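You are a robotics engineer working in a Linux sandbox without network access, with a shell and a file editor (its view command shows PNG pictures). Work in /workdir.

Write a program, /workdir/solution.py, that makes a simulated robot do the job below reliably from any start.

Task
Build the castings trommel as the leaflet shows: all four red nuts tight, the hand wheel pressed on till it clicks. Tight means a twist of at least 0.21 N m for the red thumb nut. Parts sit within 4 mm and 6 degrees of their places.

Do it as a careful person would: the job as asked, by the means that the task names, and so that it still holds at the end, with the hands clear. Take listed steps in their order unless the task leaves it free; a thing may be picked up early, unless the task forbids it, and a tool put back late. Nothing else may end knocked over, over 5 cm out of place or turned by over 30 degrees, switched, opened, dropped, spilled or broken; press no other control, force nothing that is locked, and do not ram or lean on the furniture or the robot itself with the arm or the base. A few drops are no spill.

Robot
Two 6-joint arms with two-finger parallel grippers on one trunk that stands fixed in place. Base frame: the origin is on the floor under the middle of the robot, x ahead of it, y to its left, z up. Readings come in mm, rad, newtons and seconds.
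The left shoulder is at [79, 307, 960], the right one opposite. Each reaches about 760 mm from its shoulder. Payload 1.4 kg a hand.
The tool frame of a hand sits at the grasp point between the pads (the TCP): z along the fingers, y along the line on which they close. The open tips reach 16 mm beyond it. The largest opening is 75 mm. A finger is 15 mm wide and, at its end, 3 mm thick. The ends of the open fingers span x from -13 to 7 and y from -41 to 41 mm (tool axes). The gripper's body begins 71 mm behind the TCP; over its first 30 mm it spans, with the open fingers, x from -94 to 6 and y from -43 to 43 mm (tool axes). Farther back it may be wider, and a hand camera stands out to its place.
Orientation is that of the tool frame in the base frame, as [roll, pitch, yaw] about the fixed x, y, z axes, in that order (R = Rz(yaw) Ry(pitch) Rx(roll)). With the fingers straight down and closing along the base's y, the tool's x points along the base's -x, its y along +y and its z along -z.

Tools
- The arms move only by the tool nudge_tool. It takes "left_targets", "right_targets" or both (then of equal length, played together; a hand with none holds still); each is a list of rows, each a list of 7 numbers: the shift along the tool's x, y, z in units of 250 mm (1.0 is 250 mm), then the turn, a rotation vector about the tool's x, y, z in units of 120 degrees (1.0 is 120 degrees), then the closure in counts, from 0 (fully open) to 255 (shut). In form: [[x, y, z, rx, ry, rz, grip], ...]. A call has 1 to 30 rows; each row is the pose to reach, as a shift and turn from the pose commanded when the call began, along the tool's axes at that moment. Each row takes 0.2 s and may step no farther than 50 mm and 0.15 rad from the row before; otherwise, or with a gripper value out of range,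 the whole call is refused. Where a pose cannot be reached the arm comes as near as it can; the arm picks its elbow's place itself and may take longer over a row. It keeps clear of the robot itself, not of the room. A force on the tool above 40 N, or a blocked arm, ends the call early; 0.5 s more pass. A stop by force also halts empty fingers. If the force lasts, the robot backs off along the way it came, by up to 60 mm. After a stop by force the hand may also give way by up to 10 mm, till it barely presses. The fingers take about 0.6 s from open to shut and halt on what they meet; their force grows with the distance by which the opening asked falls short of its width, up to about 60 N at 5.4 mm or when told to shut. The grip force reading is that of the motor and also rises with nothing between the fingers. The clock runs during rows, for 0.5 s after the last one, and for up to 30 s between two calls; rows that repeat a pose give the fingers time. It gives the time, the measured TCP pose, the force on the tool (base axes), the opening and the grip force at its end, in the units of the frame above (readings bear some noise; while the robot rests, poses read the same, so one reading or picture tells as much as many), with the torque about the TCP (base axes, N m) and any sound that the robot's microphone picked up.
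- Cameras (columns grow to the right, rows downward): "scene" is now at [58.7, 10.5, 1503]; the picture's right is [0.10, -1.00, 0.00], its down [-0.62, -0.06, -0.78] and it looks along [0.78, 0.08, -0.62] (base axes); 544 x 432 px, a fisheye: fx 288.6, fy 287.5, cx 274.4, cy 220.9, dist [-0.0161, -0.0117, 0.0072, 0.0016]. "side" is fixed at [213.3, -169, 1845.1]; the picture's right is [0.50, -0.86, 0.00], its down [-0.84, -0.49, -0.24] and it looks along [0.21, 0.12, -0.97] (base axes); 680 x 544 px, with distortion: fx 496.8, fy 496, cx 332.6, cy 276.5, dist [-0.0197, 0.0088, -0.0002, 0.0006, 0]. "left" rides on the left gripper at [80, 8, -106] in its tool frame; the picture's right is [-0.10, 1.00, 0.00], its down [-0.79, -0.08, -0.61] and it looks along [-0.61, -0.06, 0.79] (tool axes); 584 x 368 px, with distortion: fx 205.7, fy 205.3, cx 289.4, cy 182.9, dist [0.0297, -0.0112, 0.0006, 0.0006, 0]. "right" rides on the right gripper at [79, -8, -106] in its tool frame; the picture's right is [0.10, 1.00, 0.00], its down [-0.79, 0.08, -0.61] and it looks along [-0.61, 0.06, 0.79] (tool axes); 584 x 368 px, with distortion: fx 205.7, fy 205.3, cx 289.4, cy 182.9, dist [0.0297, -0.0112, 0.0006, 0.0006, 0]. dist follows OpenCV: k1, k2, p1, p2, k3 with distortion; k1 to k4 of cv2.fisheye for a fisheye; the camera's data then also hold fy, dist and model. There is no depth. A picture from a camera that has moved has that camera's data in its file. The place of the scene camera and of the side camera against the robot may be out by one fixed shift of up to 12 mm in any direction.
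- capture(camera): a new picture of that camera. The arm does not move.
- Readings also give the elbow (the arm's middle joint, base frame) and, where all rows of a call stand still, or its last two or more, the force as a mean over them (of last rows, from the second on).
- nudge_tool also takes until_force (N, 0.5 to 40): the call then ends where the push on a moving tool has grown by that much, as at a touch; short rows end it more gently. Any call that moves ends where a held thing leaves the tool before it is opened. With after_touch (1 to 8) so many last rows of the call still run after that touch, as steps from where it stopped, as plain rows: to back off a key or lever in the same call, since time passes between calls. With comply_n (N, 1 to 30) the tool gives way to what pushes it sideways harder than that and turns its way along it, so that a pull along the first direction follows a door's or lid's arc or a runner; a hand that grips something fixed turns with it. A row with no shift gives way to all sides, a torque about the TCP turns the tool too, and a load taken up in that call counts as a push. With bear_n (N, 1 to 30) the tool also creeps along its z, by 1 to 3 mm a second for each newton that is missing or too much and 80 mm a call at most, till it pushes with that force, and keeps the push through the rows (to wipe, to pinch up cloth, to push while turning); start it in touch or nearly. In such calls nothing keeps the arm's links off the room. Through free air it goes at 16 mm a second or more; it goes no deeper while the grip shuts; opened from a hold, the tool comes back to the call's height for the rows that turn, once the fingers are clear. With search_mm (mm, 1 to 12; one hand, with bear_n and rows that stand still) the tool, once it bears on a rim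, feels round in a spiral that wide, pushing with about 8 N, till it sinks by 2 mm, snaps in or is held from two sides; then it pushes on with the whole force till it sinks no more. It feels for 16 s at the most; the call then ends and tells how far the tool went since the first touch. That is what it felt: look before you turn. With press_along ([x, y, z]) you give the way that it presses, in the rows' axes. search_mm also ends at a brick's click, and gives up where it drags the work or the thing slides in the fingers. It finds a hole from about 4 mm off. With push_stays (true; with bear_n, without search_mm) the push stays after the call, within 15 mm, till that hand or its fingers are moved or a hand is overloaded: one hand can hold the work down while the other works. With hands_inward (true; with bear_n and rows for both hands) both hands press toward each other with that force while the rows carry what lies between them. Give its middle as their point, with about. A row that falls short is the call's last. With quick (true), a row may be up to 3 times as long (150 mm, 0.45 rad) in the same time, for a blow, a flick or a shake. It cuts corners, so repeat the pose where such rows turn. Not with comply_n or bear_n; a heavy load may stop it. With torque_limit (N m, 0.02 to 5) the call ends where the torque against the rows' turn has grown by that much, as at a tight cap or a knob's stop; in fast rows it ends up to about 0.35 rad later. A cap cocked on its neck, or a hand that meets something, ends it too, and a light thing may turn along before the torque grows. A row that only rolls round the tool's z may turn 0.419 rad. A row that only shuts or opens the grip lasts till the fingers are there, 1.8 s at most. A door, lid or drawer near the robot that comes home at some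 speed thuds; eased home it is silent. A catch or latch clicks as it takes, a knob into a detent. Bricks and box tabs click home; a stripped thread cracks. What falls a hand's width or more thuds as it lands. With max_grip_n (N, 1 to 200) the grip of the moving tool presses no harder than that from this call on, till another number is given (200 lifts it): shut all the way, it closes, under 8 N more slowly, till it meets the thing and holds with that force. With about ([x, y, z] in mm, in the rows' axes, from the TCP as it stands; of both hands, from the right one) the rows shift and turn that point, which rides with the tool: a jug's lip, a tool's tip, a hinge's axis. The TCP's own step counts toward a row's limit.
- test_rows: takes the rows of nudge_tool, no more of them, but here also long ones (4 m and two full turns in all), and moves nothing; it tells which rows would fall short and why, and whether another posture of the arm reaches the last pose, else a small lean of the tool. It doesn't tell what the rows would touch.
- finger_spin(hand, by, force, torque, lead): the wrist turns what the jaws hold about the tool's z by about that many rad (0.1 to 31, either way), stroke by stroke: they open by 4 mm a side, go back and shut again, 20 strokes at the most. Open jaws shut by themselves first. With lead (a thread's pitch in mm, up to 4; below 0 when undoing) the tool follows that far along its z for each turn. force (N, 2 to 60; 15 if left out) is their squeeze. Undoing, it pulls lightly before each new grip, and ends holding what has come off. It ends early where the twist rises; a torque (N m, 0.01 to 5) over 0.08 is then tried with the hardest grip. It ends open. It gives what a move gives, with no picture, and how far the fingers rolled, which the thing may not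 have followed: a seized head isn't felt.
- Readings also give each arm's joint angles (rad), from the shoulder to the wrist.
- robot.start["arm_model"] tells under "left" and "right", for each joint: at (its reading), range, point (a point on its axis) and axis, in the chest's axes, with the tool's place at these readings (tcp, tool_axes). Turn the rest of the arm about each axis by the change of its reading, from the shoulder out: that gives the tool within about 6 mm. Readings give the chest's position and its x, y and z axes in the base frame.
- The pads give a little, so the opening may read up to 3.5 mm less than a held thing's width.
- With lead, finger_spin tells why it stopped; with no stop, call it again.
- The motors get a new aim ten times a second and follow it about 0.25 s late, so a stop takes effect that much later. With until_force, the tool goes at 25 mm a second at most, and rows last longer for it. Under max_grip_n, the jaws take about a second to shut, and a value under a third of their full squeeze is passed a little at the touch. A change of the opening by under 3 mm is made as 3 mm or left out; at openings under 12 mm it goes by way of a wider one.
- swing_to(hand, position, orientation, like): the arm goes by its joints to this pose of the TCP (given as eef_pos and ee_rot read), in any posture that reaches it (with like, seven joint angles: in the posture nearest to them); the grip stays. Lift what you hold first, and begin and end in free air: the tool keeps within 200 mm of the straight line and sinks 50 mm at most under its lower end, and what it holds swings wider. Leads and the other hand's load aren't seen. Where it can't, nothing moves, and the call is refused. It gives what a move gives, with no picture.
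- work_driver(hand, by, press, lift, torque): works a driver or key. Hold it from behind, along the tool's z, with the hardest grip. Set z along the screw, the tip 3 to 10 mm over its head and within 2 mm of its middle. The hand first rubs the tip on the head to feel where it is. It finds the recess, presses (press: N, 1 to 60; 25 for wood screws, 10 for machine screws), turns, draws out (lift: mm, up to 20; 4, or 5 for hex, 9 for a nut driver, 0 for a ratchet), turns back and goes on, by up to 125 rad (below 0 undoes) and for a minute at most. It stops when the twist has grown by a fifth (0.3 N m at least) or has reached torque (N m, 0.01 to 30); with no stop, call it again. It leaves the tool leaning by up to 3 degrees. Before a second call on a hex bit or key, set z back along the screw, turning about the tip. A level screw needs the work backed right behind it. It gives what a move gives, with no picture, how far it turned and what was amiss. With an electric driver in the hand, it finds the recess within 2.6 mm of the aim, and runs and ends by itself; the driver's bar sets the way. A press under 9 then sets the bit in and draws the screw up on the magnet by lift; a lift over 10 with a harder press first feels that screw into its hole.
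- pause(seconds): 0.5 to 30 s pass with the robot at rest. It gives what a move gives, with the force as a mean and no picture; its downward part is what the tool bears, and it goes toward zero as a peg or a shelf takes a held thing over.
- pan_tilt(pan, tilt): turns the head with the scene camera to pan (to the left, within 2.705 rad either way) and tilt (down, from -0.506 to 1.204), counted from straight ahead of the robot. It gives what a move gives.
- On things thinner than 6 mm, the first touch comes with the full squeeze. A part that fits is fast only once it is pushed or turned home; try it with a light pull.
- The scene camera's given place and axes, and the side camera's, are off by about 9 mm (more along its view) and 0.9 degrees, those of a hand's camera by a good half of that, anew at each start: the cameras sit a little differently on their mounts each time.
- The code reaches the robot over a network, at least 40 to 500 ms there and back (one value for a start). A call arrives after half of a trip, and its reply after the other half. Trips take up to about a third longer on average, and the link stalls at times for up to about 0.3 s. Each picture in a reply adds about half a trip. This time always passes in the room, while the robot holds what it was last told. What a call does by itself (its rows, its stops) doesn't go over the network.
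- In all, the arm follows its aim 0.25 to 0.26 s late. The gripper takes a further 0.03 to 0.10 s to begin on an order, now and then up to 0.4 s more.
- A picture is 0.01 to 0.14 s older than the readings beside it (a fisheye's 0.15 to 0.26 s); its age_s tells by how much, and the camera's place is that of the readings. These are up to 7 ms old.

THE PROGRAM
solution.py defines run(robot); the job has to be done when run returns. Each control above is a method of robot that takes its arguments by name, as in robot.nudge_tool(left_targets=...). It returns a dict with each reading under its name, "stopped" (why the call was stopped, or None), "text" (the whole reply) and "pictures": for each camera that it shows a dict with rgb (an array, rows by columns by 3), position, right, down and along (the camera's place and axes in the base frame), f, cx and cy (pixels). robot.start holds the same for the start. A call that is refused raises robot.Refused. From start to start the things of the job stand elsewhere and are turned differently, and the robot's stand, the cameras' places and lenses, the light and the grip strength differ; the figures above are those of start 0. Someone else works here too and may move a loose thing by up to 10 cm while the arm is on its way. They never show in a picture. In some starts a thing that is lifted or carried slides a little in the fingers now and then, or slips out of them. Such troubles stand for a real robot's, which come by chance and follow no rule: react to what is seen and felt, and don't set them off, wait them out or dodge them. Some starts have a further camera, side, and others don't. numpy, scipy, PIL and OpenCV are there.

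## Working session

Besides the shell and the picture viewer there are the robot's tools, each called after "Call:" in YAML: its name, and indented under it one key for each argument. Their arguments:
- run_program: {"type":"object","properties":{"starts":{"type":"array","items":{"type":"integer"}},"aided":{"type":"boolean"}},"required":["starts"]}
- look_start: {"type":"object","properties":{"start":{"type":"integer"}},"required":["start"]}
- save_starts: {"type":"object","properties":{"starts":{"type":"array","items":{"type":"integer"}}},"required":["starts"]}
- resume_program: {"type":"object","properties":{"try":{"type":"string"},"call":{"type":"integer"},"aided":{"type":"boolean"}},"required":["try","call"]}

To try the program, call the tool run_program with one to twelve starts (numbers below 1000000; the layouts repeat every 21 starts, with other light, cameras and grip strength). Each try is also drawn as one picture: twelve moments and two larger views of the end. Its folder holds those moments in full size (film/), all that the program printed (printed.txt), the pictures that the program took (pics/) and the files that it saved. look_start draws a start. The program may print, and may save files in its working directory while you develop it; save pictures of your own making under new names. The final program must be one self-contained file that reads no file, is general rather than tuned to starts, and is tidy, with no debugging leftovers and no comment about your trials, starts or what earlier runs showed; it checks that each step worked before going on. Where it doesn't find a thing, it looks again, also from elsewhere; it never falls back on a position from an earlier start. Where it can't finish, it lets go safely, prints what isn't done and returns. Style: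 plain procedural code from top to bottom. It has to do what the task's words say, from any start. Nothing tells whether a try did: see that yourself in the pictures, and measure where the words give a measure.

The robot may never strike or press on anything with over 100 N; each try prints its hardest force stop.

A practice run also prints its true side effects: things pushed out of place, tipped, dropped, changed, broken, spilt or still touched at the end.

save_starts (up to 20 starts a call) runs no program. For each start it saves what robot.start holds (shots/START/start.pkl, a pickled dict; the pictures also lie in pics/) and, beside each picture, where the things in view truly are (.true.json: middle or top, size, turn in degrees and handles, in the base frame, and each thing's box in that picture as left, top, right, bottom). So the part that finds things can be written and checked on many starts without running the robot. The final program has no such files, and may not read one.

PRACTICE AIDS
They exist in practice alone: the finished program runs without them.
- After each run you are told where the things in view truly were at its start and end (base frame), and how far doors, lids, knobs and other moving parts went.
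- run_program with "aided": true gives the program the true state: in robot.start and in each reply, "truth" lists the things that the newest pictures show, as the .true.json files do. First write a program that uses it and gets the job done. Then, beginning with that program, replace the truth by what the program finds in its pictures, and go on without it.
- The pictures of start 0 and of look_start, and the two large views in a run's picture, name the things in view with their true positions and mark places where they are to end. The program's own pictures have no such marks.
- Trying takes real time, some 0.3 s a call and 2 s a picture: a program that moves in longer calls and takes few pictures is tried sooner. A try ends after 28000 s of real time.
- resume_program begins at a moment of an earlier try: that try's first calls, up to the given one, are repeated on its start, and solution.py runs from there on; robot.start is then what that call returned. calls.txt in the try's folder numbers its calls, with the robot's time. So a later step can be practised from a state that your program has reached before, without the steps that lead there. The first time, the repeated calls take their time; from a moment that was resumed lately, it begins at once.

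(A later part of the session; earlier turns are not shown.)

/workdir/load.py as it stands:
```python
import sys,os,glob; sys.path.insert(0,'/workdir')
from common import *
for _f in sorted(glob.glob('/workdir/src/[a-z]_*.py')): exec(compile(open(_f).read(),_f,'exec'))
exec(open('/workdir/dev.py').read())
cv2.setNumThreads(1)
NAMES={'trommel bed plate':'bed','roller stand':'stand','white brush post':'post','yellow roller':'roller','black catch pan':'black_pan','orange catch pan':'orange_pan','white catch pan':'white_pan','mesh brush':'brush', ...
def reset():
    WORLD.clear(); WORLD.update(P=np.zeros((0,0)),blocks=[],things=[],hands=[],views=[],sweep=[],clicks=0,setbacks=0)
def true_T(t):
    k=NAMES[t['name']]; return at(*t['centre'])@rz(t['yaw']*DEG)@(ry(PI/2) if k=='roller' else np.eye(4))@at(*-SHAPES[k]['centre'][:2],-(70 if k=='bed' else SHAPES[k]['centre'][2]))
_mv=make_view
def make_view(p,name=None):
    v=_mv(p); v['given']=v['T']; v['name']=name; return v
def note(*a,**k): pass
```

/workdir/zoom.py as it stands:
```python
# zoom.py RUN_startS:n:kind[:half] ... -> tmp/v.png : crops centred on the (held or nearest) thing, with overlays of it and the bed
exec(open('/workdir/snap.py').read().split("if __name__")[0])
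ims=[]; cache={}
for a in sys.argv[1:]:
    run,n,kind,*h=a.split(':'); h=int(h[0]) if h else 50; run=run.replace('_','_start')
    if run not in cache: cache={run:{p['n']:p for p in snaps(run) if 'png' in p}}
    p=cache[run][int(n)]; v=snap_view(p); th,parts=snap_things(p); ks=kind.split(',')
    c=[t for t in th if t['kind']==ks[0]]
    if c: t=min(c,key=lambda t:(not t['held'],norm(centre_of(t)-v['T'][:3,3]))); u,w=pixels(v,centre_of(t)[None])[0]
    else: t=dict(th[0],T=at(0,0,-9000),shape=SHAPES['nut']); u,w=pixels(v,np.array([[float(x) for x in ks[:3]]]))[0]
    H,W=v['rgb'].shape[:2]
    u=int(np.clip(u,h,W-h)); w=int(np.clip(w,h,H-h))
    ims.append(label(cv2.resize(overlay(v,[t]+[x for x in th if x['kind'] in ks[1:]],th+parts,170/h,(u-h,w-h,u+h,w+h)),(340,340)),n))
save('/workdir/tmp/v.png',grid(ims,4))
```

```bash
cd /workdir && export OMP_NUM_THREADS=1 OPENBLAS_NUM_THREADS=1 && python3 zoom.py 020_1170:634:nut:40 020_1170:640:nut:40 020_1170:644:nut:40 020_1170:650:nut:40 020_1170:652:nut:30 020_1170:654:nut:30 020_1170:665:nut:40 020_1170:669:nut:30 020_1170:622:nut:30 020_1170:624:nut:30 020_1170:628:nut:30 020_1170:632:nut:30; grep "found r=\|plan nut\|== \(nut\|brush\)" runs/020_start1170/log.txt | cut -c1-190 | head -16; sed -n '/^ *61[0-9] /p' runs/020_start1170/log.txt | cut -c1-140
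```

```text
  23    53 found r=tab lea34 bed28 lef21 rig20 dru39 ora44 bla40 whe41 bru30 rol rol rol rol nut47 nut40 nut36 nut21 pos pos whi20 hop31 sta26 sta28 marks=[ 308.3   -4.8    0.2  512.5  -61.2
 115   291 found r=tab lea34 bed25 lef21 rig21 dru42 ora46 bla43 whe42 bru32 rol rol rol rol nut43 nut40 nut31 nut22 pos pos whi20 hop26 sta25 sta19 marks=[ 309.5   -6.6    0.3  420.2  -13.7
 150   393 plan nut hand=right cost=0.41 k=7 spot=False
 240   666 == nut True real=1234 cpu=67
 241   666 plan nut hand=right cost=0.37 k=5 spot=False
 325   906 == nut True real=1741 cpu=71
 537  1447 == brush True real=2702 cpu=102
 538  1447 plan nut hand=right cost=0.50 k=8 spot=False
 605  1642 == nut True real=3200 cpu=106
 606  1642 plan nut hand=right cost=18.02 k=15 spot=True
 632  1707 plan nut hand=right cost=5.20 k=19 spot=False
 657  1773 plan nut hand=right cost=0.68 k=7 spot=False
 693  1863 plan nut hand=right cost=1.10 k=7 spot=False
 723  1939 plan nut hand=left cost=0.82 k=9 spot=False
 752  2008 plan nut hand=right cost=0.98 k=7 spot=False
 781  2086 == nut False real=3946 cpu=130
 610  1657 hang by=[-0.6  0.  -3.6] turn=1.06
 611  1660 at grasp miss=[ 0.1  0.4 -0.2]
 612  1662 shut width=27.70 due=29
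 613  1664 lifted short=-3.69
 613  1664 route short=0 top=806.30
 615  1668 watch s=[56.5 50.8 50.4 50.1] moved=[ 0.1  0.1 -0.6  0.9 -1.   0.1] slid=False
 615  1668   .pic c=right f=right:0.60(1.0) bed:0.47(0.8) nut:0.58(0.7)
```

View /workdir/tmp/v.png

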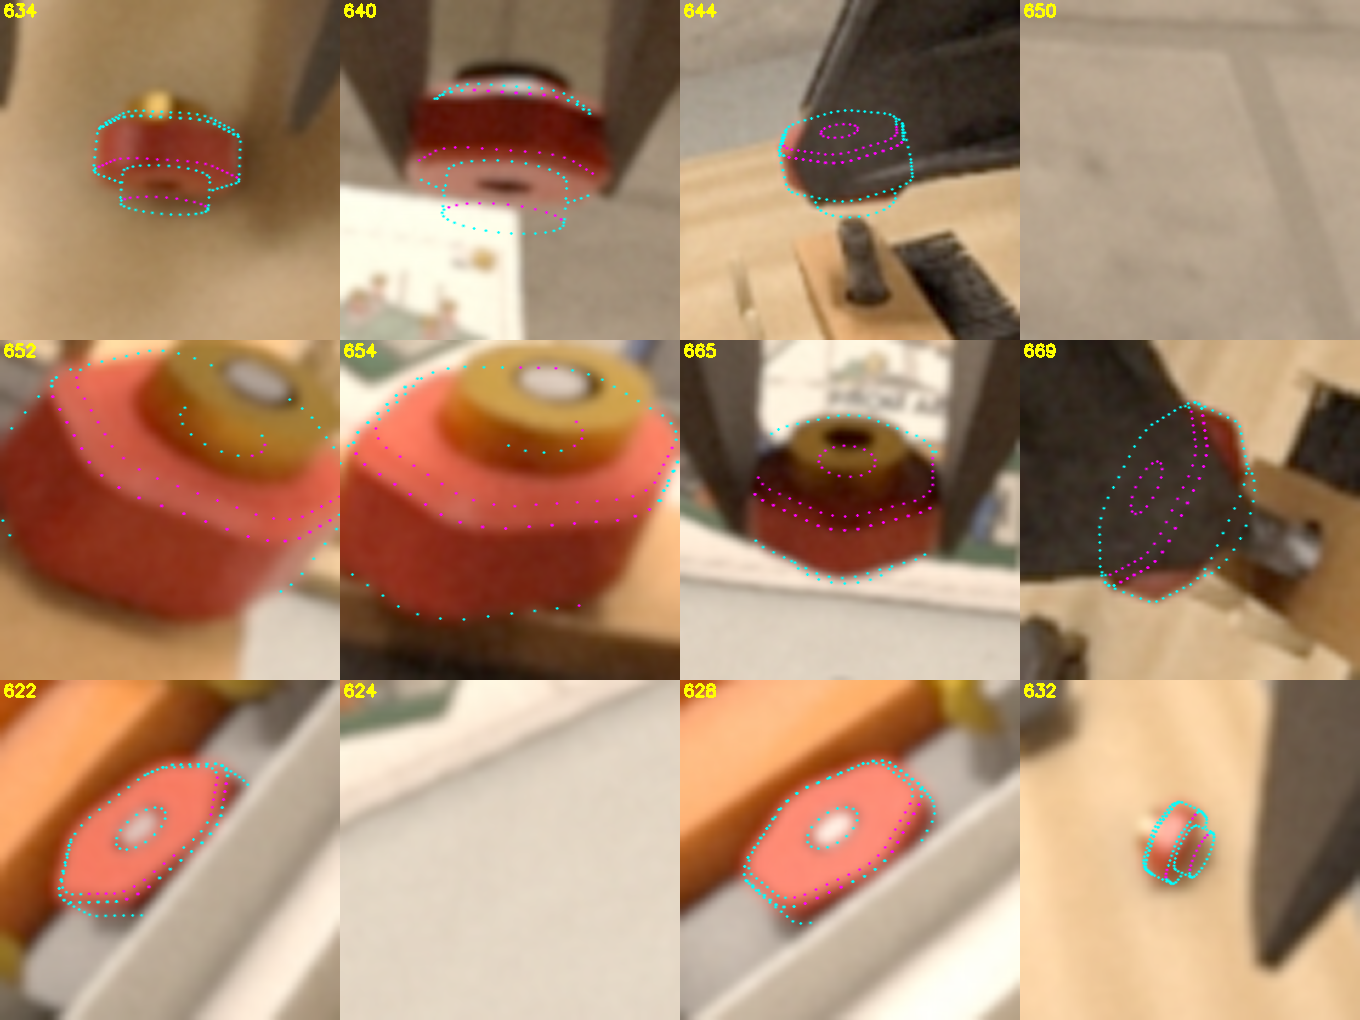

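```bash
cd /workdir && export OMP_NUM_THREADS=1 OPENBLAS_NUM_THREADS=1 && python3 snap.py 020_start1167 6 8 10 26 --k bed,left_board,right_board,table --full --s 1.25; sed -n '/^ *\(6[6-9][0-9]\|7[0-9][0-9]\|8[01][0-9]\) /p' runs/020_start1156/log.txt | grep -v "hang\|tall\|watch\|\.pic\|route" | sed 's/text=.*joints allow[^|]*|//' | cut -c1-130 | head -100
```

```text
 661  1503 at grasp miss=[ 0.3 -0.3  0.3]
 662  1504 shut width=55.40 due=56
 663  1506 lifted short=-0.98
 669  1517 look on s=[35.3 47.9]
 669  1517 hover off=[-1.7 -2.3 22.7] attempt=0
 670  1521 peck off=[10.3 -1.9 20.9]
 671  1527 rub off=[11.4 -1.1 21.9]
 674  1530 look on s=[38.7 42.4]
 674  1530 hover off=[ 2.5 -4.1  2.9] attempt=1
 675  1534 peck off=[ 0.7 -4.4 -0.8]
 676  1540 rub off=[ 0.5 -4.2 -0.8]
 679  1543 look on s=[28.1 44.3]
 679  1543 hover off=[  2.1 -10.8   6.5] attempt=2
 680  1547 peck off=[  0.9 -10.2   5.3]
 681  1553 rub off=[  1.3 -10.2   4.6]
 684  1556 look on s=[31. 28.]
 684  1556 hover off=[  0.8 -10.3   8.1] attempt=3
 685  1560 peck off=[-0.  -9.6  5.3]
 686  1566 rub off=[ 0.2 -9.6  5.9]
 691  1579 look on s=[22.3 24.1]
 691  1579 hover off=[  0.6 -10.1   6.2] attempt=4
 692  1583 peck off=[-0.  -9.5  5.7]
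 693  1589 rub off=[ 0.1 -9.5  5.8]
 696  1592 look on s=[17.9 21.6]
 696  1592 hover off=[ 0.6 -9.7  8.9] attempt=5
 697  1596 peck off=[  1.3 -10.    5.6]
 698  1602 rub off=[ 0.9 -9.4  6. ]
 701  1604 look on s=[18.8 26.6]
 701  1604 hover off=[ 0.9 -9.8  6.3] attempt=6
 702  1608 peck off=[ 0.6 -9.1  5.9]
 703  1615 rub off=[ 0.6 -9.6  6.1]
 707  1623 look on s=[19.2 20.3]
 707  1623 hover off=[ 1.  -9.3  6.5] attempt=7
 708  1627 peck off=[ 0.8 -9.7  5.8]
 709  1633 rub off=[ 0.8 -9.7  5.9]
 712  1636 look on s=[17.8 22.5]
 712  1636 hover off=[ 1.3 -9.8  6.6] attempt=8
 713  1640 peck off=[ 2.5 -9.3  6.1]
 714  1646 rub off=[ 1.7 -8.8  6.7]
 717  1648 look on s=[16.5 18.9]
 717  1648 hover off=[ 1.6 -9.2  6.8] attempt=9
 718  1652 peck off=[ 0.8 -9.   6. ]
 719  1659 rub off=[ 1.5 -8.8  6.4]
 722  1661 look on s=[18.6 23.6]
 722  1661 hover off=[ 1.7 -9.4  6.6] attempt=10
 723  1665 peck off=[ 1.1 -8.8  6.2]
 724  1672 rub off=[ 1.4 -8.7  6.7]
 724  1672 ERROR e=the hopper does not go in
 744  1713 plan hopper hand=left cost=4.81 k=4 spot=True
 748  1723 at grasp miss=[-50.4  12.6  -3.9]
 750  1725 ERROR e=the hopper is not where it was
 762  1741 plan hopper hand=left cost=8.20 k=94 spot=True
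 766  1759 at grasp miss=[  8.8  -8.2 -11.5]
 770  1766 !! nudge_tool stopped=stopped in row 6 (left hand): the force on the tool passed its limit at 40 N (the readings are fr
 770  1766 at grasp miss=[ 27.  -16.8 -32.8]
 773  1770 !! nudge_tool stopped=stopped in row 4 (left hand): the force on the tool passed its limit at 40 N (the readings are fr
 774  1772 at grasp miss=[ 30.5 -28.2 -34.5]
 775  1774 ERROR e=the fingers do not get round the hopper
 782  1785 plan hopper hand=left cost=8.46 k=97 spot=True
 786  1796 at grasp miss=[-0.2  0.6  0.2]
 787  1798 shut width=58.00 due=60
 788  1800 lifted short=1.70
 800  1823 plan hopper hand=left cost=8.27 k=25 spot=True
 804  1836 at grasp miss=[2.9 1.  1.3]
 805  1838 shut width=55.40 due=56
 806  1839 lifted short=-0.40
 812  1852 plan hopper hand=left cost=2.22 k=20 spot=False
 816  1862 at grasp miss=[-0.5  0.1 -1.7]
 817  1863 shut width=55.40 due=56
 818  1865 lifted short=0.12
```

View /workdir/tmp/v.png

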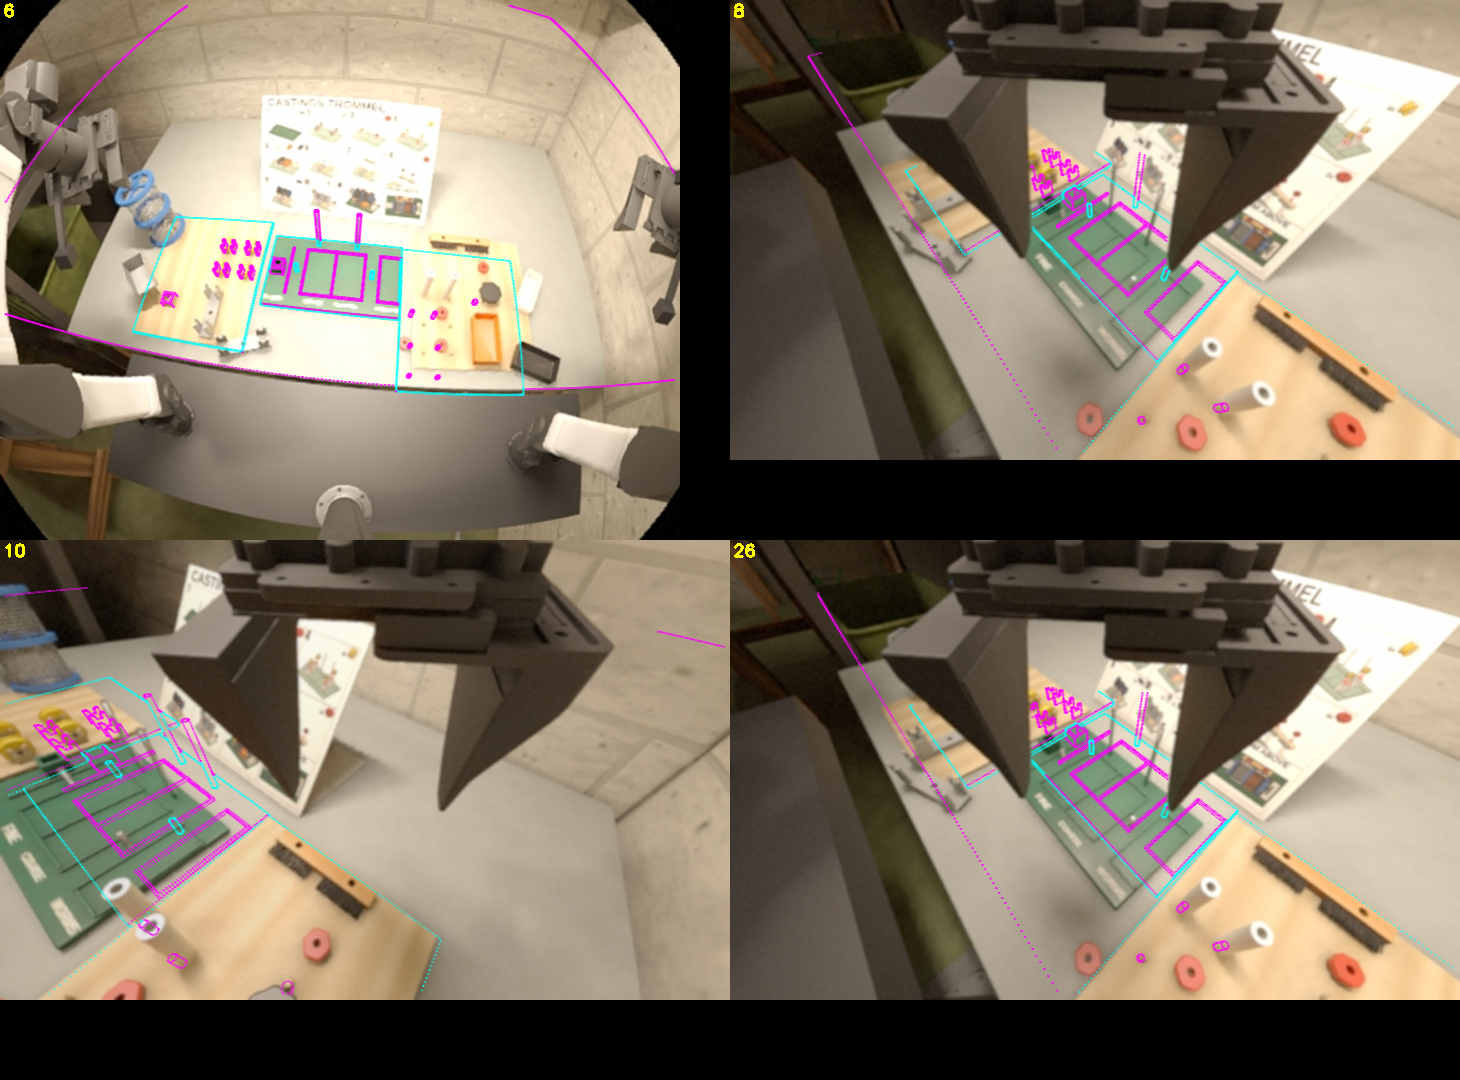

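```bash
cd /workdir && wc -l src/*.py && cat src/e_know.py src/f_find.py
```

```text
   204 src/a_geom.py
   106 src/b_parts.py
   168 src/c_see.py
    43 src/d_arm.py
   182 src/e_know.py
   294 src/f_find.py
   275 src/g_move.py
   232 src/h_plan.py
   209 src/i_look.py
   276 src/j_act.py
   287 src/k_work.py
    66 src/l_job.py
  2342 total


# ---------------------------------------------------------------- what is known: one Kalman filter over arms, cameras and things

WORLD = {}
SLACK = spread(0.7, 0.7, 0.7, 0.2, 0.2, 0.2)
ARM_ERRORS = block_diag(spread(8, 8, 6, 0.7, 0.7, 0.7), np.diag((np.array([0.6, 0.6, 0.6, 2.5, 1.8, 1.8, 0.3, 0.3, 0.7, 0.6]) * DEG) ** 2),
                        spread(1, 1, 1, 0.2, 0.2, 0.2), SLACK)
BOARDS = ('left_board', 'right_board')
LANDMARKS = ('bed', *BOARDS)


def enrol(block, C):
    block['slot'] = len(WORLD['P']) + np.arange(len(C))
    WORLD['P'] = block_diag(WORLD['P'], C)
    WORLD['blocks'].append(block)
    return block


def things_of(*kinds):
    return [thing for kind in kinds for thing in WORLD['things'] if thing['kind'] == kind]


def the(kind):
    return things_of(kind)[0]


def centre_of(thing):
    return apply(thing['T'], thing['shape']['centre'])


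def joint_errors(q):
    """How the joints' true angles differ from their readings: six offsets, and four sags under the arm's weight."""
    _, lean, elbow, bend, tip, _ = np.moveaxis(q, -1, 0)
    hand, forearm = np.sin(lean + elbow + bend) * np.cos(tip), np.sin(lean + elbow - ELBOW_BEND)
    M = np.zeros(np.shape(q) + (10,)) + np.eye(6, 10)
    M[..., 1, 6], M[..., 2, 7] = 0.85 * np.sin(lean) + 0.5 * forearm + 0.2 * hand, forearm + 0.4 * hand
    M[..., 3, 8], M[..., 4, 9] = hand, np.cos(lean + elbow + bend) * np.sin(tip)
    return M


def frame_errors(hand):
    e = hand['errors']
    return twist(e[:6], hand['shoulder']), twist(e[16:22] + e[22:], np.zeros(3))


def true_pose(hand, q):
    base, tool = frame_errors(hand)
    return base @ plain_pose(hand, q + joint_errors(q) @ hand['errors'][6:16]) @ tool


def joints_for(hand, T):
    """The joint readings at which the tool truly has this pose."""
    base, tool = frame_errors(hand)
    q = plain_joints(hand, inv(base) @ T @ inv(tool))
    return q - joint_errors(q - hand['errors'][6:12]) @ hand['errors'][6:16]


def refresh():
    for block in WORLD['blocks']:
        if 'errors' in block:
            block['T'] = true_pose(block, block['q'])
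            block['parts'] = [dict(shape=shape, T=block['T'] @ at(0, side * block['width'] / 2), on=block, mask=True, rim=-33)
                              for side, shape in zip((1, -1, 1, -1, 0), FINGERS + FINGER_ROOTS + [PALM])]
        else:
            block['T'] = block['on']['T'] @ block['local'] if block['on'] else block['local']


def sway(block, centre):
    """How a block's pose, as a twist about the centre, depends on all the errors."""
    H, p, axes = np.zeros((6, len(WORLD['P']))), block['T'][:3, 3], np.kron(np.eye(2), block['T'][:3, :3])
    if 'errors' in block:
        joints = jacobian(block, block['q']) @ joint_errors(block['q'])
        H[:, block['slot']] = recentre(p, centre) @ np.c_[recentre(block['shoulder'], p), joints, axes, axes]
        return H
    if 'slot' in block:
        H[:, block['slot']] = recentre(centre_of(block), centre) @ axes
    return H + sway(block['on'], centre) if block['on'] else H


def doubt(thing, other):
    H = sway(thing, centre_of(thing)) - sway(other, centre_of(thing))
    return H @ WORLD['P'] @ H.T


def learn(H, info, pull, floor=np.zeros((6, 6))):
    """Takes in a measure of H times the errors, given as its information matrix and that times the measure."""
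    PH = WORLD['P'] @ H.T
    gain = PH @ inv(np.eye(len(H)) + info @ (H @ PH + floor))
    P = WORLD['P'] - gain @ info @ PH.T
    WORLD['P'] = (P + P.T) / 2
    for block in WORLD['blocks']:
        change = gain[block['slot']] @ pull
        if 'errors' in block:
            block['errors'] = block['errors'] + change
        else:
            block['local'] = block['local'] @ twist(change, block['shape']['centre'])
    refresh()


def restate(block, H, C):
    """From now on the block's errors are H times the errors so far, and more of covariance C."""
    P, slot = WORLD['P'], block['slot']
    rows = H @ P
    P[slot], P[:, slot] = rows, rows.T
    P[np.ix_(slot, slot)] = rows @ H.T + C


def suppose(thing, T, C, beside, on=None, kept=np.eye(6)):
    """Takes the thing to be at T, within C (in the base's axes) of its place beside a block, and to ride on a hand or the bed."""
    centre = apply(T, thing['shape']['centre'])
    H, back = sway(beside, centre) - (sway(on, centre) if on else 0), np.kron(np.eye(2), T[:3, :3].T)
    restate(thing, back @ kept @ H, back @ C @ back.T)
    thing.update(local=inv(on['T']) @ T if on else T, on=on, hand=on if on and 'errors' in on else None, found=True)
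    refresh()


def loosen(thing, C):
    suppose(thing, thing['T'], C, thing, thing['on'])


def note_readings(reply):
    for hand in WORLD['hands']:
        name, s = hand['name'], -hand['side']
        j = reply[name + '_joint angles']
        q = np.array([s * j[0], j[1], j[3], j[4], s * (j[5] - PI / 2), s * j[6]])
        read, T = pose(Rotation.from_euler('xyz', reply[name + '_ee_rot']).as_matrix(), reply[name + '_eef_pos']), plain_pose(hand, q)
        J = jacobian(hand, q)
        q = q + J.T @ np.linalg.solve(J @ J.T + np.diag([400, 400, 400, 1.5, 1.5, 1.5]) ** 2, twist_of(read @ inv(T), T[:3, 3]))
        kept = np.r_[np.ones(22), np.full(6, np.exp(-0.02 - norm(q - hand['q']) / 0.7))]
        H = np.zeros((28, len(WORLD['P'])))
        H[:, hand['slot']] = np.diag(kept)
        restate(hand, H, ARM_ERRORS * (1 - kept ** 2))
        hand.update(q=q, errors=hand['errors'] * kept, width=reply[name + '_width'], torque=np.array(reply[name + '_ft_torque']))
    refresh()


def add_camera(name, local, C, hand=None):
    return enrol(dict(name=name, local=local, T=local, on=hand, hand=hand, shape=dict(centre=np.zeros(3))), C)


def add_hands(start):
    for name, side, mount in (('left', 1, (-0.4966, -0.5472, 1.601)), ('right', -1, (-0.534, -0.484, 1.4153))):
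        hand = enrol(dict(name=name, side=side, shoulder=np.array([60, 300 * side, 960.0]), q=np.zeros(6), errors=np.zeros(28),
                          opening=75.0, holds=None, looks=0), ARM_ERRORS)
        hand['camera'] = add_camera(name, pose(rotv(mount), (79.5, 7.8 * side, -106.4)), spread(4, 4, 4.5, 0.35, 0.35, 0.35), hand)
        WORLD['hands'].append(hand)
    note_readings(start)
    for hand in WORLD['hands']:
        hand['aim'] = plain_pose(hand, hand['q'])


def add_thing(kind):
    thing = enrol(dict(kind=kind, shape=SHAPES[kind], local=np.eye(4), T=np.eye(4), on=None, hand=None, found=False), np.eye(6))
    WORLD['things'].append(thing)
    return thing


def known():
    return [thing for thing in WORLD['things'] if thing['found']]


def scene_of(camera):
    return known() + [part for hand in WORLD['hands'] for part in hand['parts'] if camera['hand']]


def measure(view, group, least=0.4, loose=np.zeros((6, 6)), rough=1.0):
    """Matches a rigid group of things to the view and, if they fit well enough, learns from it. Returns the fit."""
    camera, centre = view['camera'], centre_of(group[0])
    view['T'] = camera['T']
    H = sway(group[0], centre) - sway(camera, centre)
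    sight, size = centre - camera['T'][:3, 3], group[0]['shape']['radius']
    blur = rough * (0.15 + 0.2 * norm(sight) / view['focal'][0])
    floor = block_diag(np.eye(3) + np.outer(sight, sight) * (0.6 / size) ** 2, np.eye(3) / size ** 2) * blur ** 2
    fit = match(view, group, scene_of(camera), centre, 1.5 * H @ WORLD['P'] @ H.T + floor + loose, most=max(400 // len(group), 120))
    fit['good'] = fit['score'] > least
    if fit['good']:
        if loose.any():
            loosen(group[0], loose)
        learn(H, fit['info'], fit['pull'], floor)
        view['T'] = camera['T']
    return fit


# ---------------------------------------------------------------- finding a thing anywhere on the table

HUES = ('grey', 'wood', 'beech', 'yellow', 'orange', 'red', 'green', 'blue')
RANDOM = np.random.default_rng(0)
GROUND = dict(T=np.eye(4), on=None)


def table_front():
    return the('table')['T'][0, 3]


def ground_under(points):
    height = np.full(np.shape(points)[:-1], TABLE)
    for thing in things_of(*LANDMARKS):
        if thing['found']:
            half, top = ((152, 92), 14) if thing['kind'] == 'bed' else ((142, 170), BOARD)
            height[(np.abs(apply(inv(thing['T']), points)[..., :2]) < half).all(-1)] = TABLE + top
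    return height


def hue_of(chroma):
    misses = []
    for name in HUES:
        c = np.float32(PAINTS[name][1:])
        share = np.clip(chroma @ c / (c @ c), *((0.8, 1.3) if name in ('wood', 'beech') else (0.6, 2)))
        misses.append(norm(chroma - share[..., None] * c))
    return np.argmin(misses, 0).astype(np.uint8)


def blot(view, mask, things):
    for thing in things:
        points = apply(thing['T'], thing['shape']['corners'])
        if apply(inv(view['T']), points)[:, 2].min() > 5:
            cv2.fillConvexPoly(mask, cv2.convexHull(pixels(view, points).clip(-3000, 3000).astype(np.int32)), 0)
    return mask


def keep_view(view):
    """Keeps the view for later searches, with the hue of each pixel and the pixels that the hand leaves free."""
    camera, tone = view['camera'], tones(view['rgb'])
    view.update(T=camera['T'], slopes={}, from_bed=inv(the('bed')['T']) @ camera['T'])
    view['free'] = blot(view, np.ones(tone.shape[:2], np.uint8), [t for t in scene_of(camera) if t.get('mask')])
    view['free'][230:] *= not camera['hand']
    spots = np.mgrid[250:600:8, -450:600:8, TABLE + 5:TABLE + 6].reshape(3, -1).T
    uv = pixels(view, spots)
    u, v = uv[in_picture(view, uv)].astype(int).T
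    chroma = tone[v, u, 1:][view['free'][v, u] > 0]
    chroma, white = np.r_[chroma, chroma - PAINTS['wood'][1:]], np.array([0.08, 0.13])
    for width in (0.06, 0.04, 0.02):
        weight = np.exp(-0.5 * (norm(chroma - white) / width) ** 2)
        white = (weight @ chroma + white) / (weight.sum() + 1)
    view['hue'] = hue_of(tone[..., 1:] - np.float32(white))
    WORLD['views'] = WORLD['views'][:1] + WORLD['views'][1:][-9:] + [view]


def clues(view):
    """Maps of where the view is unexplained, dark or rich in edges, and of the edges' directions at three blurs."""
    tone = cv2.GaussianBlur(tones(view['rgb']), (0, 0), 0.7)
    du, dv = cv2.Sobel(tone, -1, 1, 0), cv2.Sobel(tone, -1, 0, 1)
    grain = np.stack([(du * du - dv * dv).sum(-1), 2 * (du * dv).sum(-1)], -1) / ((du * du + dv * dv).sum(-1)[..., None] + 0.55 ** 2)
    lines = np.zeros_like(grain)
    for thing in things_of('table', *LANDMARKS):
        if thing['found']:
            edge = outline(view, thing, [thing], 3000)
            for uv, (a, b) in zip(edge['uv'], edge['normal']):
                ends = np.rint([uv + (4 * b, -4 * a), uv - (4 * b, -4 * a)]).astype(int).tolist()
                cv2.line(lines, *ends, (a * a - b * b, 2 * a * b), 6)
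    grain *= 1 - 0.95 * np.clip((unit(grain) * lines).sum(-1, keepdims=True), 0, 1) ** 2
    free = cv2.erode(blot(view, view['free'].copy(), [t for t in known() if t['kind'] == 'leaflet']), np.ones((9, 9), np.uint8))
    free = blot(view, free, [t for t in known() if t['kind'] not in LANDMARKS + ('table',)])
    free = cv2.erode(free, np.ones((3, 3), np.uint8), borderValue=0).astype(np.float32)
    around = cv2.GaussianBlur(tone[..., 0] * free, (0, 0), 25) / (cv2.GaussianBlur(free, (0, 0), 25) + 1e-6)
    grains = [cv2.GaussianBlur(grain * free[..., None], (0, 0), blur) for blur in (1.8, 1.2, 0.6)]
    return dict(view=view, free=free, dark=np.clip((around - tone[..., 0]) * 2, 0, 1),
                grains=[1.3 * g / (norm(g)[..., None] + 0.6) for g in grains],
                busy=np.clip(7 * cv2.GaussianBlur(norm(grain) ** 2 * free, (0, 0), 2.5 if view['fisheye'] else 4), 0, 1))


def likeness(clue, paint):
    hue, hues = hue_of(np.float32(paint[1:])), clue['view']['hue']
    like = (hues == hue).astype(np.float32)
    if paint[0] < -1:
        like = np.maximum(0.4 * like * clue['busy'], clue['dark'] * (hues <= 1))
    elif hue == 0:
        like = like * np.sqrt(clue['busy']) * (1 - clue['dark']) if paint[0] > 0 else (like + np.float32(0.8) * (hues == 1)) * clue['busy']
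    return cv2.GaussianBlur(like, (0, 0), 1.2)


def pattern(shape, rest):
    """The thing as it rests on the ground about its middle, with edge and face points that mostly show from above."""
    rng = np.random.default_rng(0)
    T = at(*-apply(rest, shape['centre'])[:2], -apply(rest, shape['points'])[:, 2].min()) @ rest
    thing, shown, spots = dict(shape=shape, T=T), np.zeros(len(shape['points'])), []
    points = apply(T, shape['points'])
    for eye in apply(rz(np.arange(6) * PI / 3 + 0.3), (500, 0, 800)):
        to_eye = apply(inv(T), eye) - shape['points']
        on = np.flatnonzero(shape['sharp'] | ((to_eye * shape['n1']).sum(1) * (to_eye * shape['n2']).sum(1) < 0))
        shown[on] += cast([thing], eye, unit(points[on] - eye))[0] > norm(points[on] - eye) - 0.8
        rays = unit(centre_of(thing) + rng.uniform(-1, 1, (300, 3)) * shape['radius'] - eye)
        depth, owner, paint = cast([thing], eye, rays)
        spots.append(np.c_[eye + depth[:, None] * rays, paint][owner == 0])
    shown *= 1 + (np.abs(points[:, :2]).max(1) > 140)
    some, spots = rng.choice(len(points), 90, replace=False, p=shown ** 2 / (shown ** 2).sum()), rng.permutation(np.concatenate(spots))[:45]
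    paints, which = np.unique(spots[:, 3:], axis=0, return_inverse=True)
    return dict(T=T, foot=rng.permutation(points[points[:, 2] < 1.5])[:30], points=points[some],
                ahead=apply(T, shape['points'] + shape['along'])[some], spots=spots[:, :3], paints=paints, which=which.ravel())


def rested(tries, foot):
    """The poses of a thing with this foot at each x, y and yaw: level, or leaning on the edge of a board."""
    T = at(*tries[:, :2].T, TABLE) @ rz(tries[:, 2])
    T[:, 2, 3] = ground_under(T[:, :3, 3])
    for board in things_of(*BOARDS):
        if board['found'] and norm(foot).max() < 140:
            middle, points = apply(inv(board['T']), T[:, :3, 3]), apply(inv(board['T']) @ T, foot)
            axis = (np.abs(middle[:, :2]) - (142, 170)).argmax(1)
            out = np.eye(3)[axis] * np.sign(middle)
            far = (points * out[:, None]).sum(-1).max(1)
            leans = (T[:, 2, 3] == TABLE) & (np.abs(points[..., :2]) < (141, 169)).all(-1).any(1)
            slope = leans * BOARD / np.maximum(far - np.where(axis, 170, 142), 20)
            T[:, :3, :3] = Rotation.from_rotvec(np.cross(Z, out @ board['T'][:3, :3].T) * slope[:, None]).as_matrix() @ T[:, :3, :3]
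            T[:, 2, 3] += slope * (far - (middle * out).sum(1))
    return T


def rate(poses, form, maps, level, edges, spots):
    """How well the colours and edges in all the views bear out each pose."""
    sums = np.zeros((4, len(poses)))
    for clue, likes in maps:
        view = clue['view']
        size = view['focal'][0] / norm(poses[:, :3, 3] - view['T'][:3, 3])
        seen = np.flatnonzero(in_picture(view, pixels(view, poses[:, :3, 3]), -10) & (view['fisheye'] | (size > 0.33)))
        for k in np.array_split(seen, len(seen) // 1000 + 1)[:len(seen)]:
            uv, weight = pixels(view, apply(poses[k], form['spots'][:spots])), np.minimum(size[k], 1)
            free = sample(clue['free'], uv)
            like = sum(sample(image, uv) * (form['which'][:spots] == n) for n, image in enumerate(likes))
            sums[:2, k] += weight * [(like * free).mean(1), free.mean(1)]
            if edges:
                uv = pixels(view, apply(poses[k], form['points'][:edges]))
                a, b = np.moveaxis(pixels(view, apply(poses[k], form['ahead'][:edges])) - uv, -1, 0)
                grain, free = sample(clue['grains'][level], uv), sample(clue['free'], uv)
                agree = (grain[..., 0] * (b * b - a * a) - grain[..., 1] * 2 * a * b) / (a * a + b * b + 1e-3)
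                sums[2:, k] += weight * [(agree * free).mean(1), free.mean(1)]
    return sums[0] / (sums[1] + 0.1) * (sums[2] / (sums[3] + 0.1) + 0.1)


def candidates(kind, rest, all_clues, near, within, count=4):
    """The likeliest poses of such a thing, within some x, y and yaw of a place, with their rates."""
    form, period = pattern(SHAPES[kind], rest), PERIODS.get(kind, 2 * PI) if abs(rest[2, 2]) > 0.99 else 2 * PI
    maps, size = [(clue, [likeness(clue, paint) for paint in form['paints']]) for clue in all_clues], SHAPES[kind]['radius']
    tries = near + RANDOM.uniform(-1, 1, (int(within[0] * within[1] / 12) + 300, 3)) * within
    many = min(5000 if kind in ('stand', 'hopper', 'white_pan') else 2000, 3 * len(tries))
    for number, spots, jitter in ((3 * many, 12, 1.5), (many, 24, 4 / size)):
        colour = rate(rested(tries, form['foot'][:1]), form, maps, 0, 0, spots) ** 4 * (tries[:, 0] > table_front()) + 1e-12
        tries = tries[RANDOM.choice(len(tries), number, p=colour / colour.sum())]
        tries += RANDOM.normal(size=(number, 3)) * [4, 4, jitter * within[2] / PI]
    for level, keep, width in ((0, many // 100 + 10, 1), (0, 16, 0.6), (1, 9, 0.4), (2, 6, 0.2), (2, count, 0)):
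        poses = rested(tries, form['foot'])
        score, best = rate(poses, form, maps, level, *((45, 20) if width == 1 else (90, 45))), []
        for _ in range(keep):
            best.append((score.max(), score.argmax()))
            apart = wrap(tries - tries[score.argmax()], np.array([1e5, 1e5, period]))
            score[norm(apart * [1, 1, 0.6 * size]) < 8 + size / 8] -= 1
        tries = tries[[k for _, k in best]]
        tries = np.r_[tries, (tries + RANDOM.normal(size=(35, keep, 3)) * [4, 4, 7 / size] * (1 + size / 150) * width).reshape(-1, 3)]
    return [(score, poses[k] @ form['T']) for score, k in best]


def examine(shape, T, C, views):
    """Refines a pose in the three views that show it best. Returns the pose, its covariance and how well it fits."""
    def worth(view):
        uv = pixels(view, apply(T, shape['points'][::7]))
        return (sample(view['free'], uv[None])[0] * in_picture(view, uv)).mean() * view['focal'][0] / norm(view['T'][:3, 3] - T[:3, 3])
    scores = []
    for view in sorted(views, key=worth)[:-4:-1]:
        thing = dict(shape=shape, T=T)
        fit = match(view, [thing], known() + [thing], centre_of(thing), C + spread(1, 1, 1, 0.5, 0.5, 0.5), count=2, most=200)
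        gain = C @ inv(np.eye(6) + fit['info'] @ (C + spread(1, 1, 1, 1, 1, 1)))
        T, C = twist(gain @ fit['pull'], fit['centre']) @ T, C - gain @ fit['info'] @ C
        scores.append((fit['score'], worth(view) + 1e-6))
    return T, (C + C.T) / 2, np.average([s for s, _ in scores], weights=[w for _, w in scores])


def level_out(thing):
    """A thing that stands about upright on one level stands exactly so."""
    T, points = thing['T'], thing['shape']['points']
    foot = apply(T, points[points[:, 2] < 0.1])
    heights = ground_under(np.concatenate([foot + 4 * way for way in (X, -X, Y, -Y)]))
    if np.ptp(heights) == 0 and T[2, 2] > np.cos(6 * DEG + 2 / thing['shape']['radius']) and abs(T[2, 3] - heights[0]) < 4:
        info = np.diag([0.3, 0.3 * DEG, 0.3 * DEG] ** np.full(3, -2.0))
        learn(sway(thing, T[:3, 3])[2:5], info, info @ np.r_[heights[0] - T[2, 3], np.cross(T[:3, 2], Z)[:2]], np.zeros((3, 3)))


def overlaps(thing, T):
    others = [other for other in obstacles(thing)[:-1] if other['shape']['radius'] < 150]
    return thing['shape']['radius'] < 150 and (gaps(apply(T, skin_of(thing)), 0.0, others) < -0.5).mean() > 0.08


def hub_first(T, views):
    """A lying drum looks nearly the same either way round. Returns the pose with its blue hub at the end where that shows."""
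    poses, hub, votes = [T, T @ at(z=180) @ rx(PI)], RANDOM.uniform((-7, -7, 182), (7, 7, 191), (60, 3)), [0, 0]
    for view in views:
        for k in (0, 1):
            points, eye = apply(poses[k], hub), view['T'][:3, 3]
            uv, instead = pixels(view, points), cast([dict(the('drum'), T=poses[1 - k])], eye, unit(points - eye))[2]
            u, v = uv[in_picture(view, uv) & (norm(instead - PAINTS['blue']) > 0.01)].round().astype(int).T
            votes[k] += (view['hue'][v, u] == HUES.index('blue')).sum()
    note('hub', votes=np.array(votes))
    return poses[np.argmax(votes)]


def fits_of(thing, rest, all_clues, near, within, least):
    """The likely (fit, pose, covariance) about a place for the thing resting in this way, as far as they could fit better than least."""
    shape, found, fits = thing['shape'], candidates(thing['kind'], rest, all_clues, near, within), []
    C = spread(2.5, 2.5, 2, 4, 4, 4) if shape['radius'] < 150 else spread(4, 4, 0.1, 0.05, 0.05, 2)
    for score, T in found:
        if score > 0.6 * found[0][0] and score > 2.5 * least ** 2 and not overlaps(thing, T):
            T, left, fit = examine(shape, T, C, [clue['view'] for clue in all_clues])
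            fits.append((np.sqrt(score) * fit, T, left + C / 4))
            thing['results'].append((np.sqrt(score) * fit, score, fit, rest[2, 2], T))
    return fits


def redness(nut, T, all_clues):
    """From 0 to 1, how well the red in the views has the extent that a nut at this pose would give it."""
    points = apply(T, nut['shape']['centre']) + np.random.default_rng(0).uniform(-19, 19, (1500, 3))
    sums = np.full(2, 1e-6)
    for clue in all_clues:
        view, eye = clue['view'], clue['view']['T'][:3, 3]
        uv = pixels(view, points)
        due = norm(cast([dict(nut, T=T)], eye, unit(points - eye))[2] - PAINTS['red']) < 0.01
        seen = sample(np.float32(view['hue'] == HUES.index('red')), uv[None])[0]
        weight = sample(clue['free'], uv[None])[0] * in_picture(view, uv) * (view['focal'][0] / norm(points - eye)) ** 3
        sums += [np.minimum(due, seen) @ weight, np.maximum(due, seen) @ weight]
    return sums[0] / sums[1]


def find(thing, all_clues, near, within, least=0.16):
    """Searches the views for the thing, upright first and then lying. Tells whether it was found."""
    kind, shape, views = thing['kind'], thing['shape'], [clue['view'] for clue in all_clues]
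    thing['found'], best, rests = False, (least, None, None), [np.eye(4)] + OTHER_RESTS.get(kind, [])
    thing['results'] = []
    for rest in rests + rests[:1]:
        if best[0] < 0.21:
            handicap = 0.04 * (best[1] is not None and best[1][2, 2] > 0.9 > rest[2, 2])
            fits = [(fit - handicap, T, C) for fit, T, C in fits_of(thing, rest, all_clues, near, within, best[0])]
            best = max([best] + fits, key=lambda option: option[0])
    if best[1] is not None and kind in ('nut', 'wheel'):
        # These look much the same however they lie, so all the ways are compared.
        near, within = apply(best[1], shape['centre']) * [1, 1, 0], (shape['radius'] / 2, shape['radius'] / 2, PI)
        fits = [fit for rest in rests for fit in fits_of(thing, rest, all_clues, near, within, 0.7 * best[0])]
        thing['red'] = [(f[0], redness(thing, f[1], all_clues), f[1][:3, 2]) for f in [best] + fits]
        best = max([best] + fits, key=lambda option: option[0] * (redness(thing, option[1], all_clues) ** 3 if kind == 'nut' else 1))
    for view in views:
        view['slopes'] = {}
    if best[1] is not None:
        suppose(thing, hub_first(best[1], views) if kind == 'drum' and best[1][2, 2] < 0.5 else best[1], best[2], GROUND)
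        if kind not in LANDMARKS + ('leaflet', 'roller'):
            level_out(thing)
        for clue in all_clues:
            blot(clue['view'], clue['free'], [thing] * (kind not in LANDMARKS))
    return thing['found']


def find_table(view):
    """The table's front edge is the strongest step from dark to bright along the rows ahead of the robot."""
    spots = np.mgrid[140:400:2, -400:500:20, TABLE:TABLE + 1][..., 0].transpose(1, 2, 0)
    rows = tones(sample(view['rgb'], pixels(view, spots)))[..., 0]
    suppose(the('table'), at(spots[2 + np.median(rows[4:] - rows[:-4], 1).argmax(), 0, 0], 0, TABLE), spread(25, 0.1, 0.1, 0.01, 0.01, 3), GROUND)


def fit_at(thing, T):
    """How well the kept views bear out that the thing is about here."""
    found, thing['found'] = thing['found'], False
    fit = examine(thing['shape'], T, spread(3, 3, 0.5, 0.1, 0.1, 2), WORLD['views'])[2]
    thing['found'] = found
    return fit


def tell_ends_apart():
    """The bed's outline is the same either way round. Takes it to lie the way that its ribs and rods fit."""
    bed = the('bed')
    fits = [fit_at(bed, bed['T'] @ rz(turn)) for turn in (0, PI)]
    note('ends', fits=100 * np.array(fits))
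    if fits[1] > fits[0]:
        suppose(bed, bed['T'] @ rz(PI), spread(3, 3, 0.1, 0.05, 0.05, 2), bed)


def find_boards(all_clues):
    for board, side in zip(things_of(*BOARDS), (1, -1)):
        if not board['found']:
            find(board, all_clues, (table_front() + 220, the('bed')['T'][1, 3] + 320 * side, -PI / 2), (100, 180, 0.12), 0.07)
```

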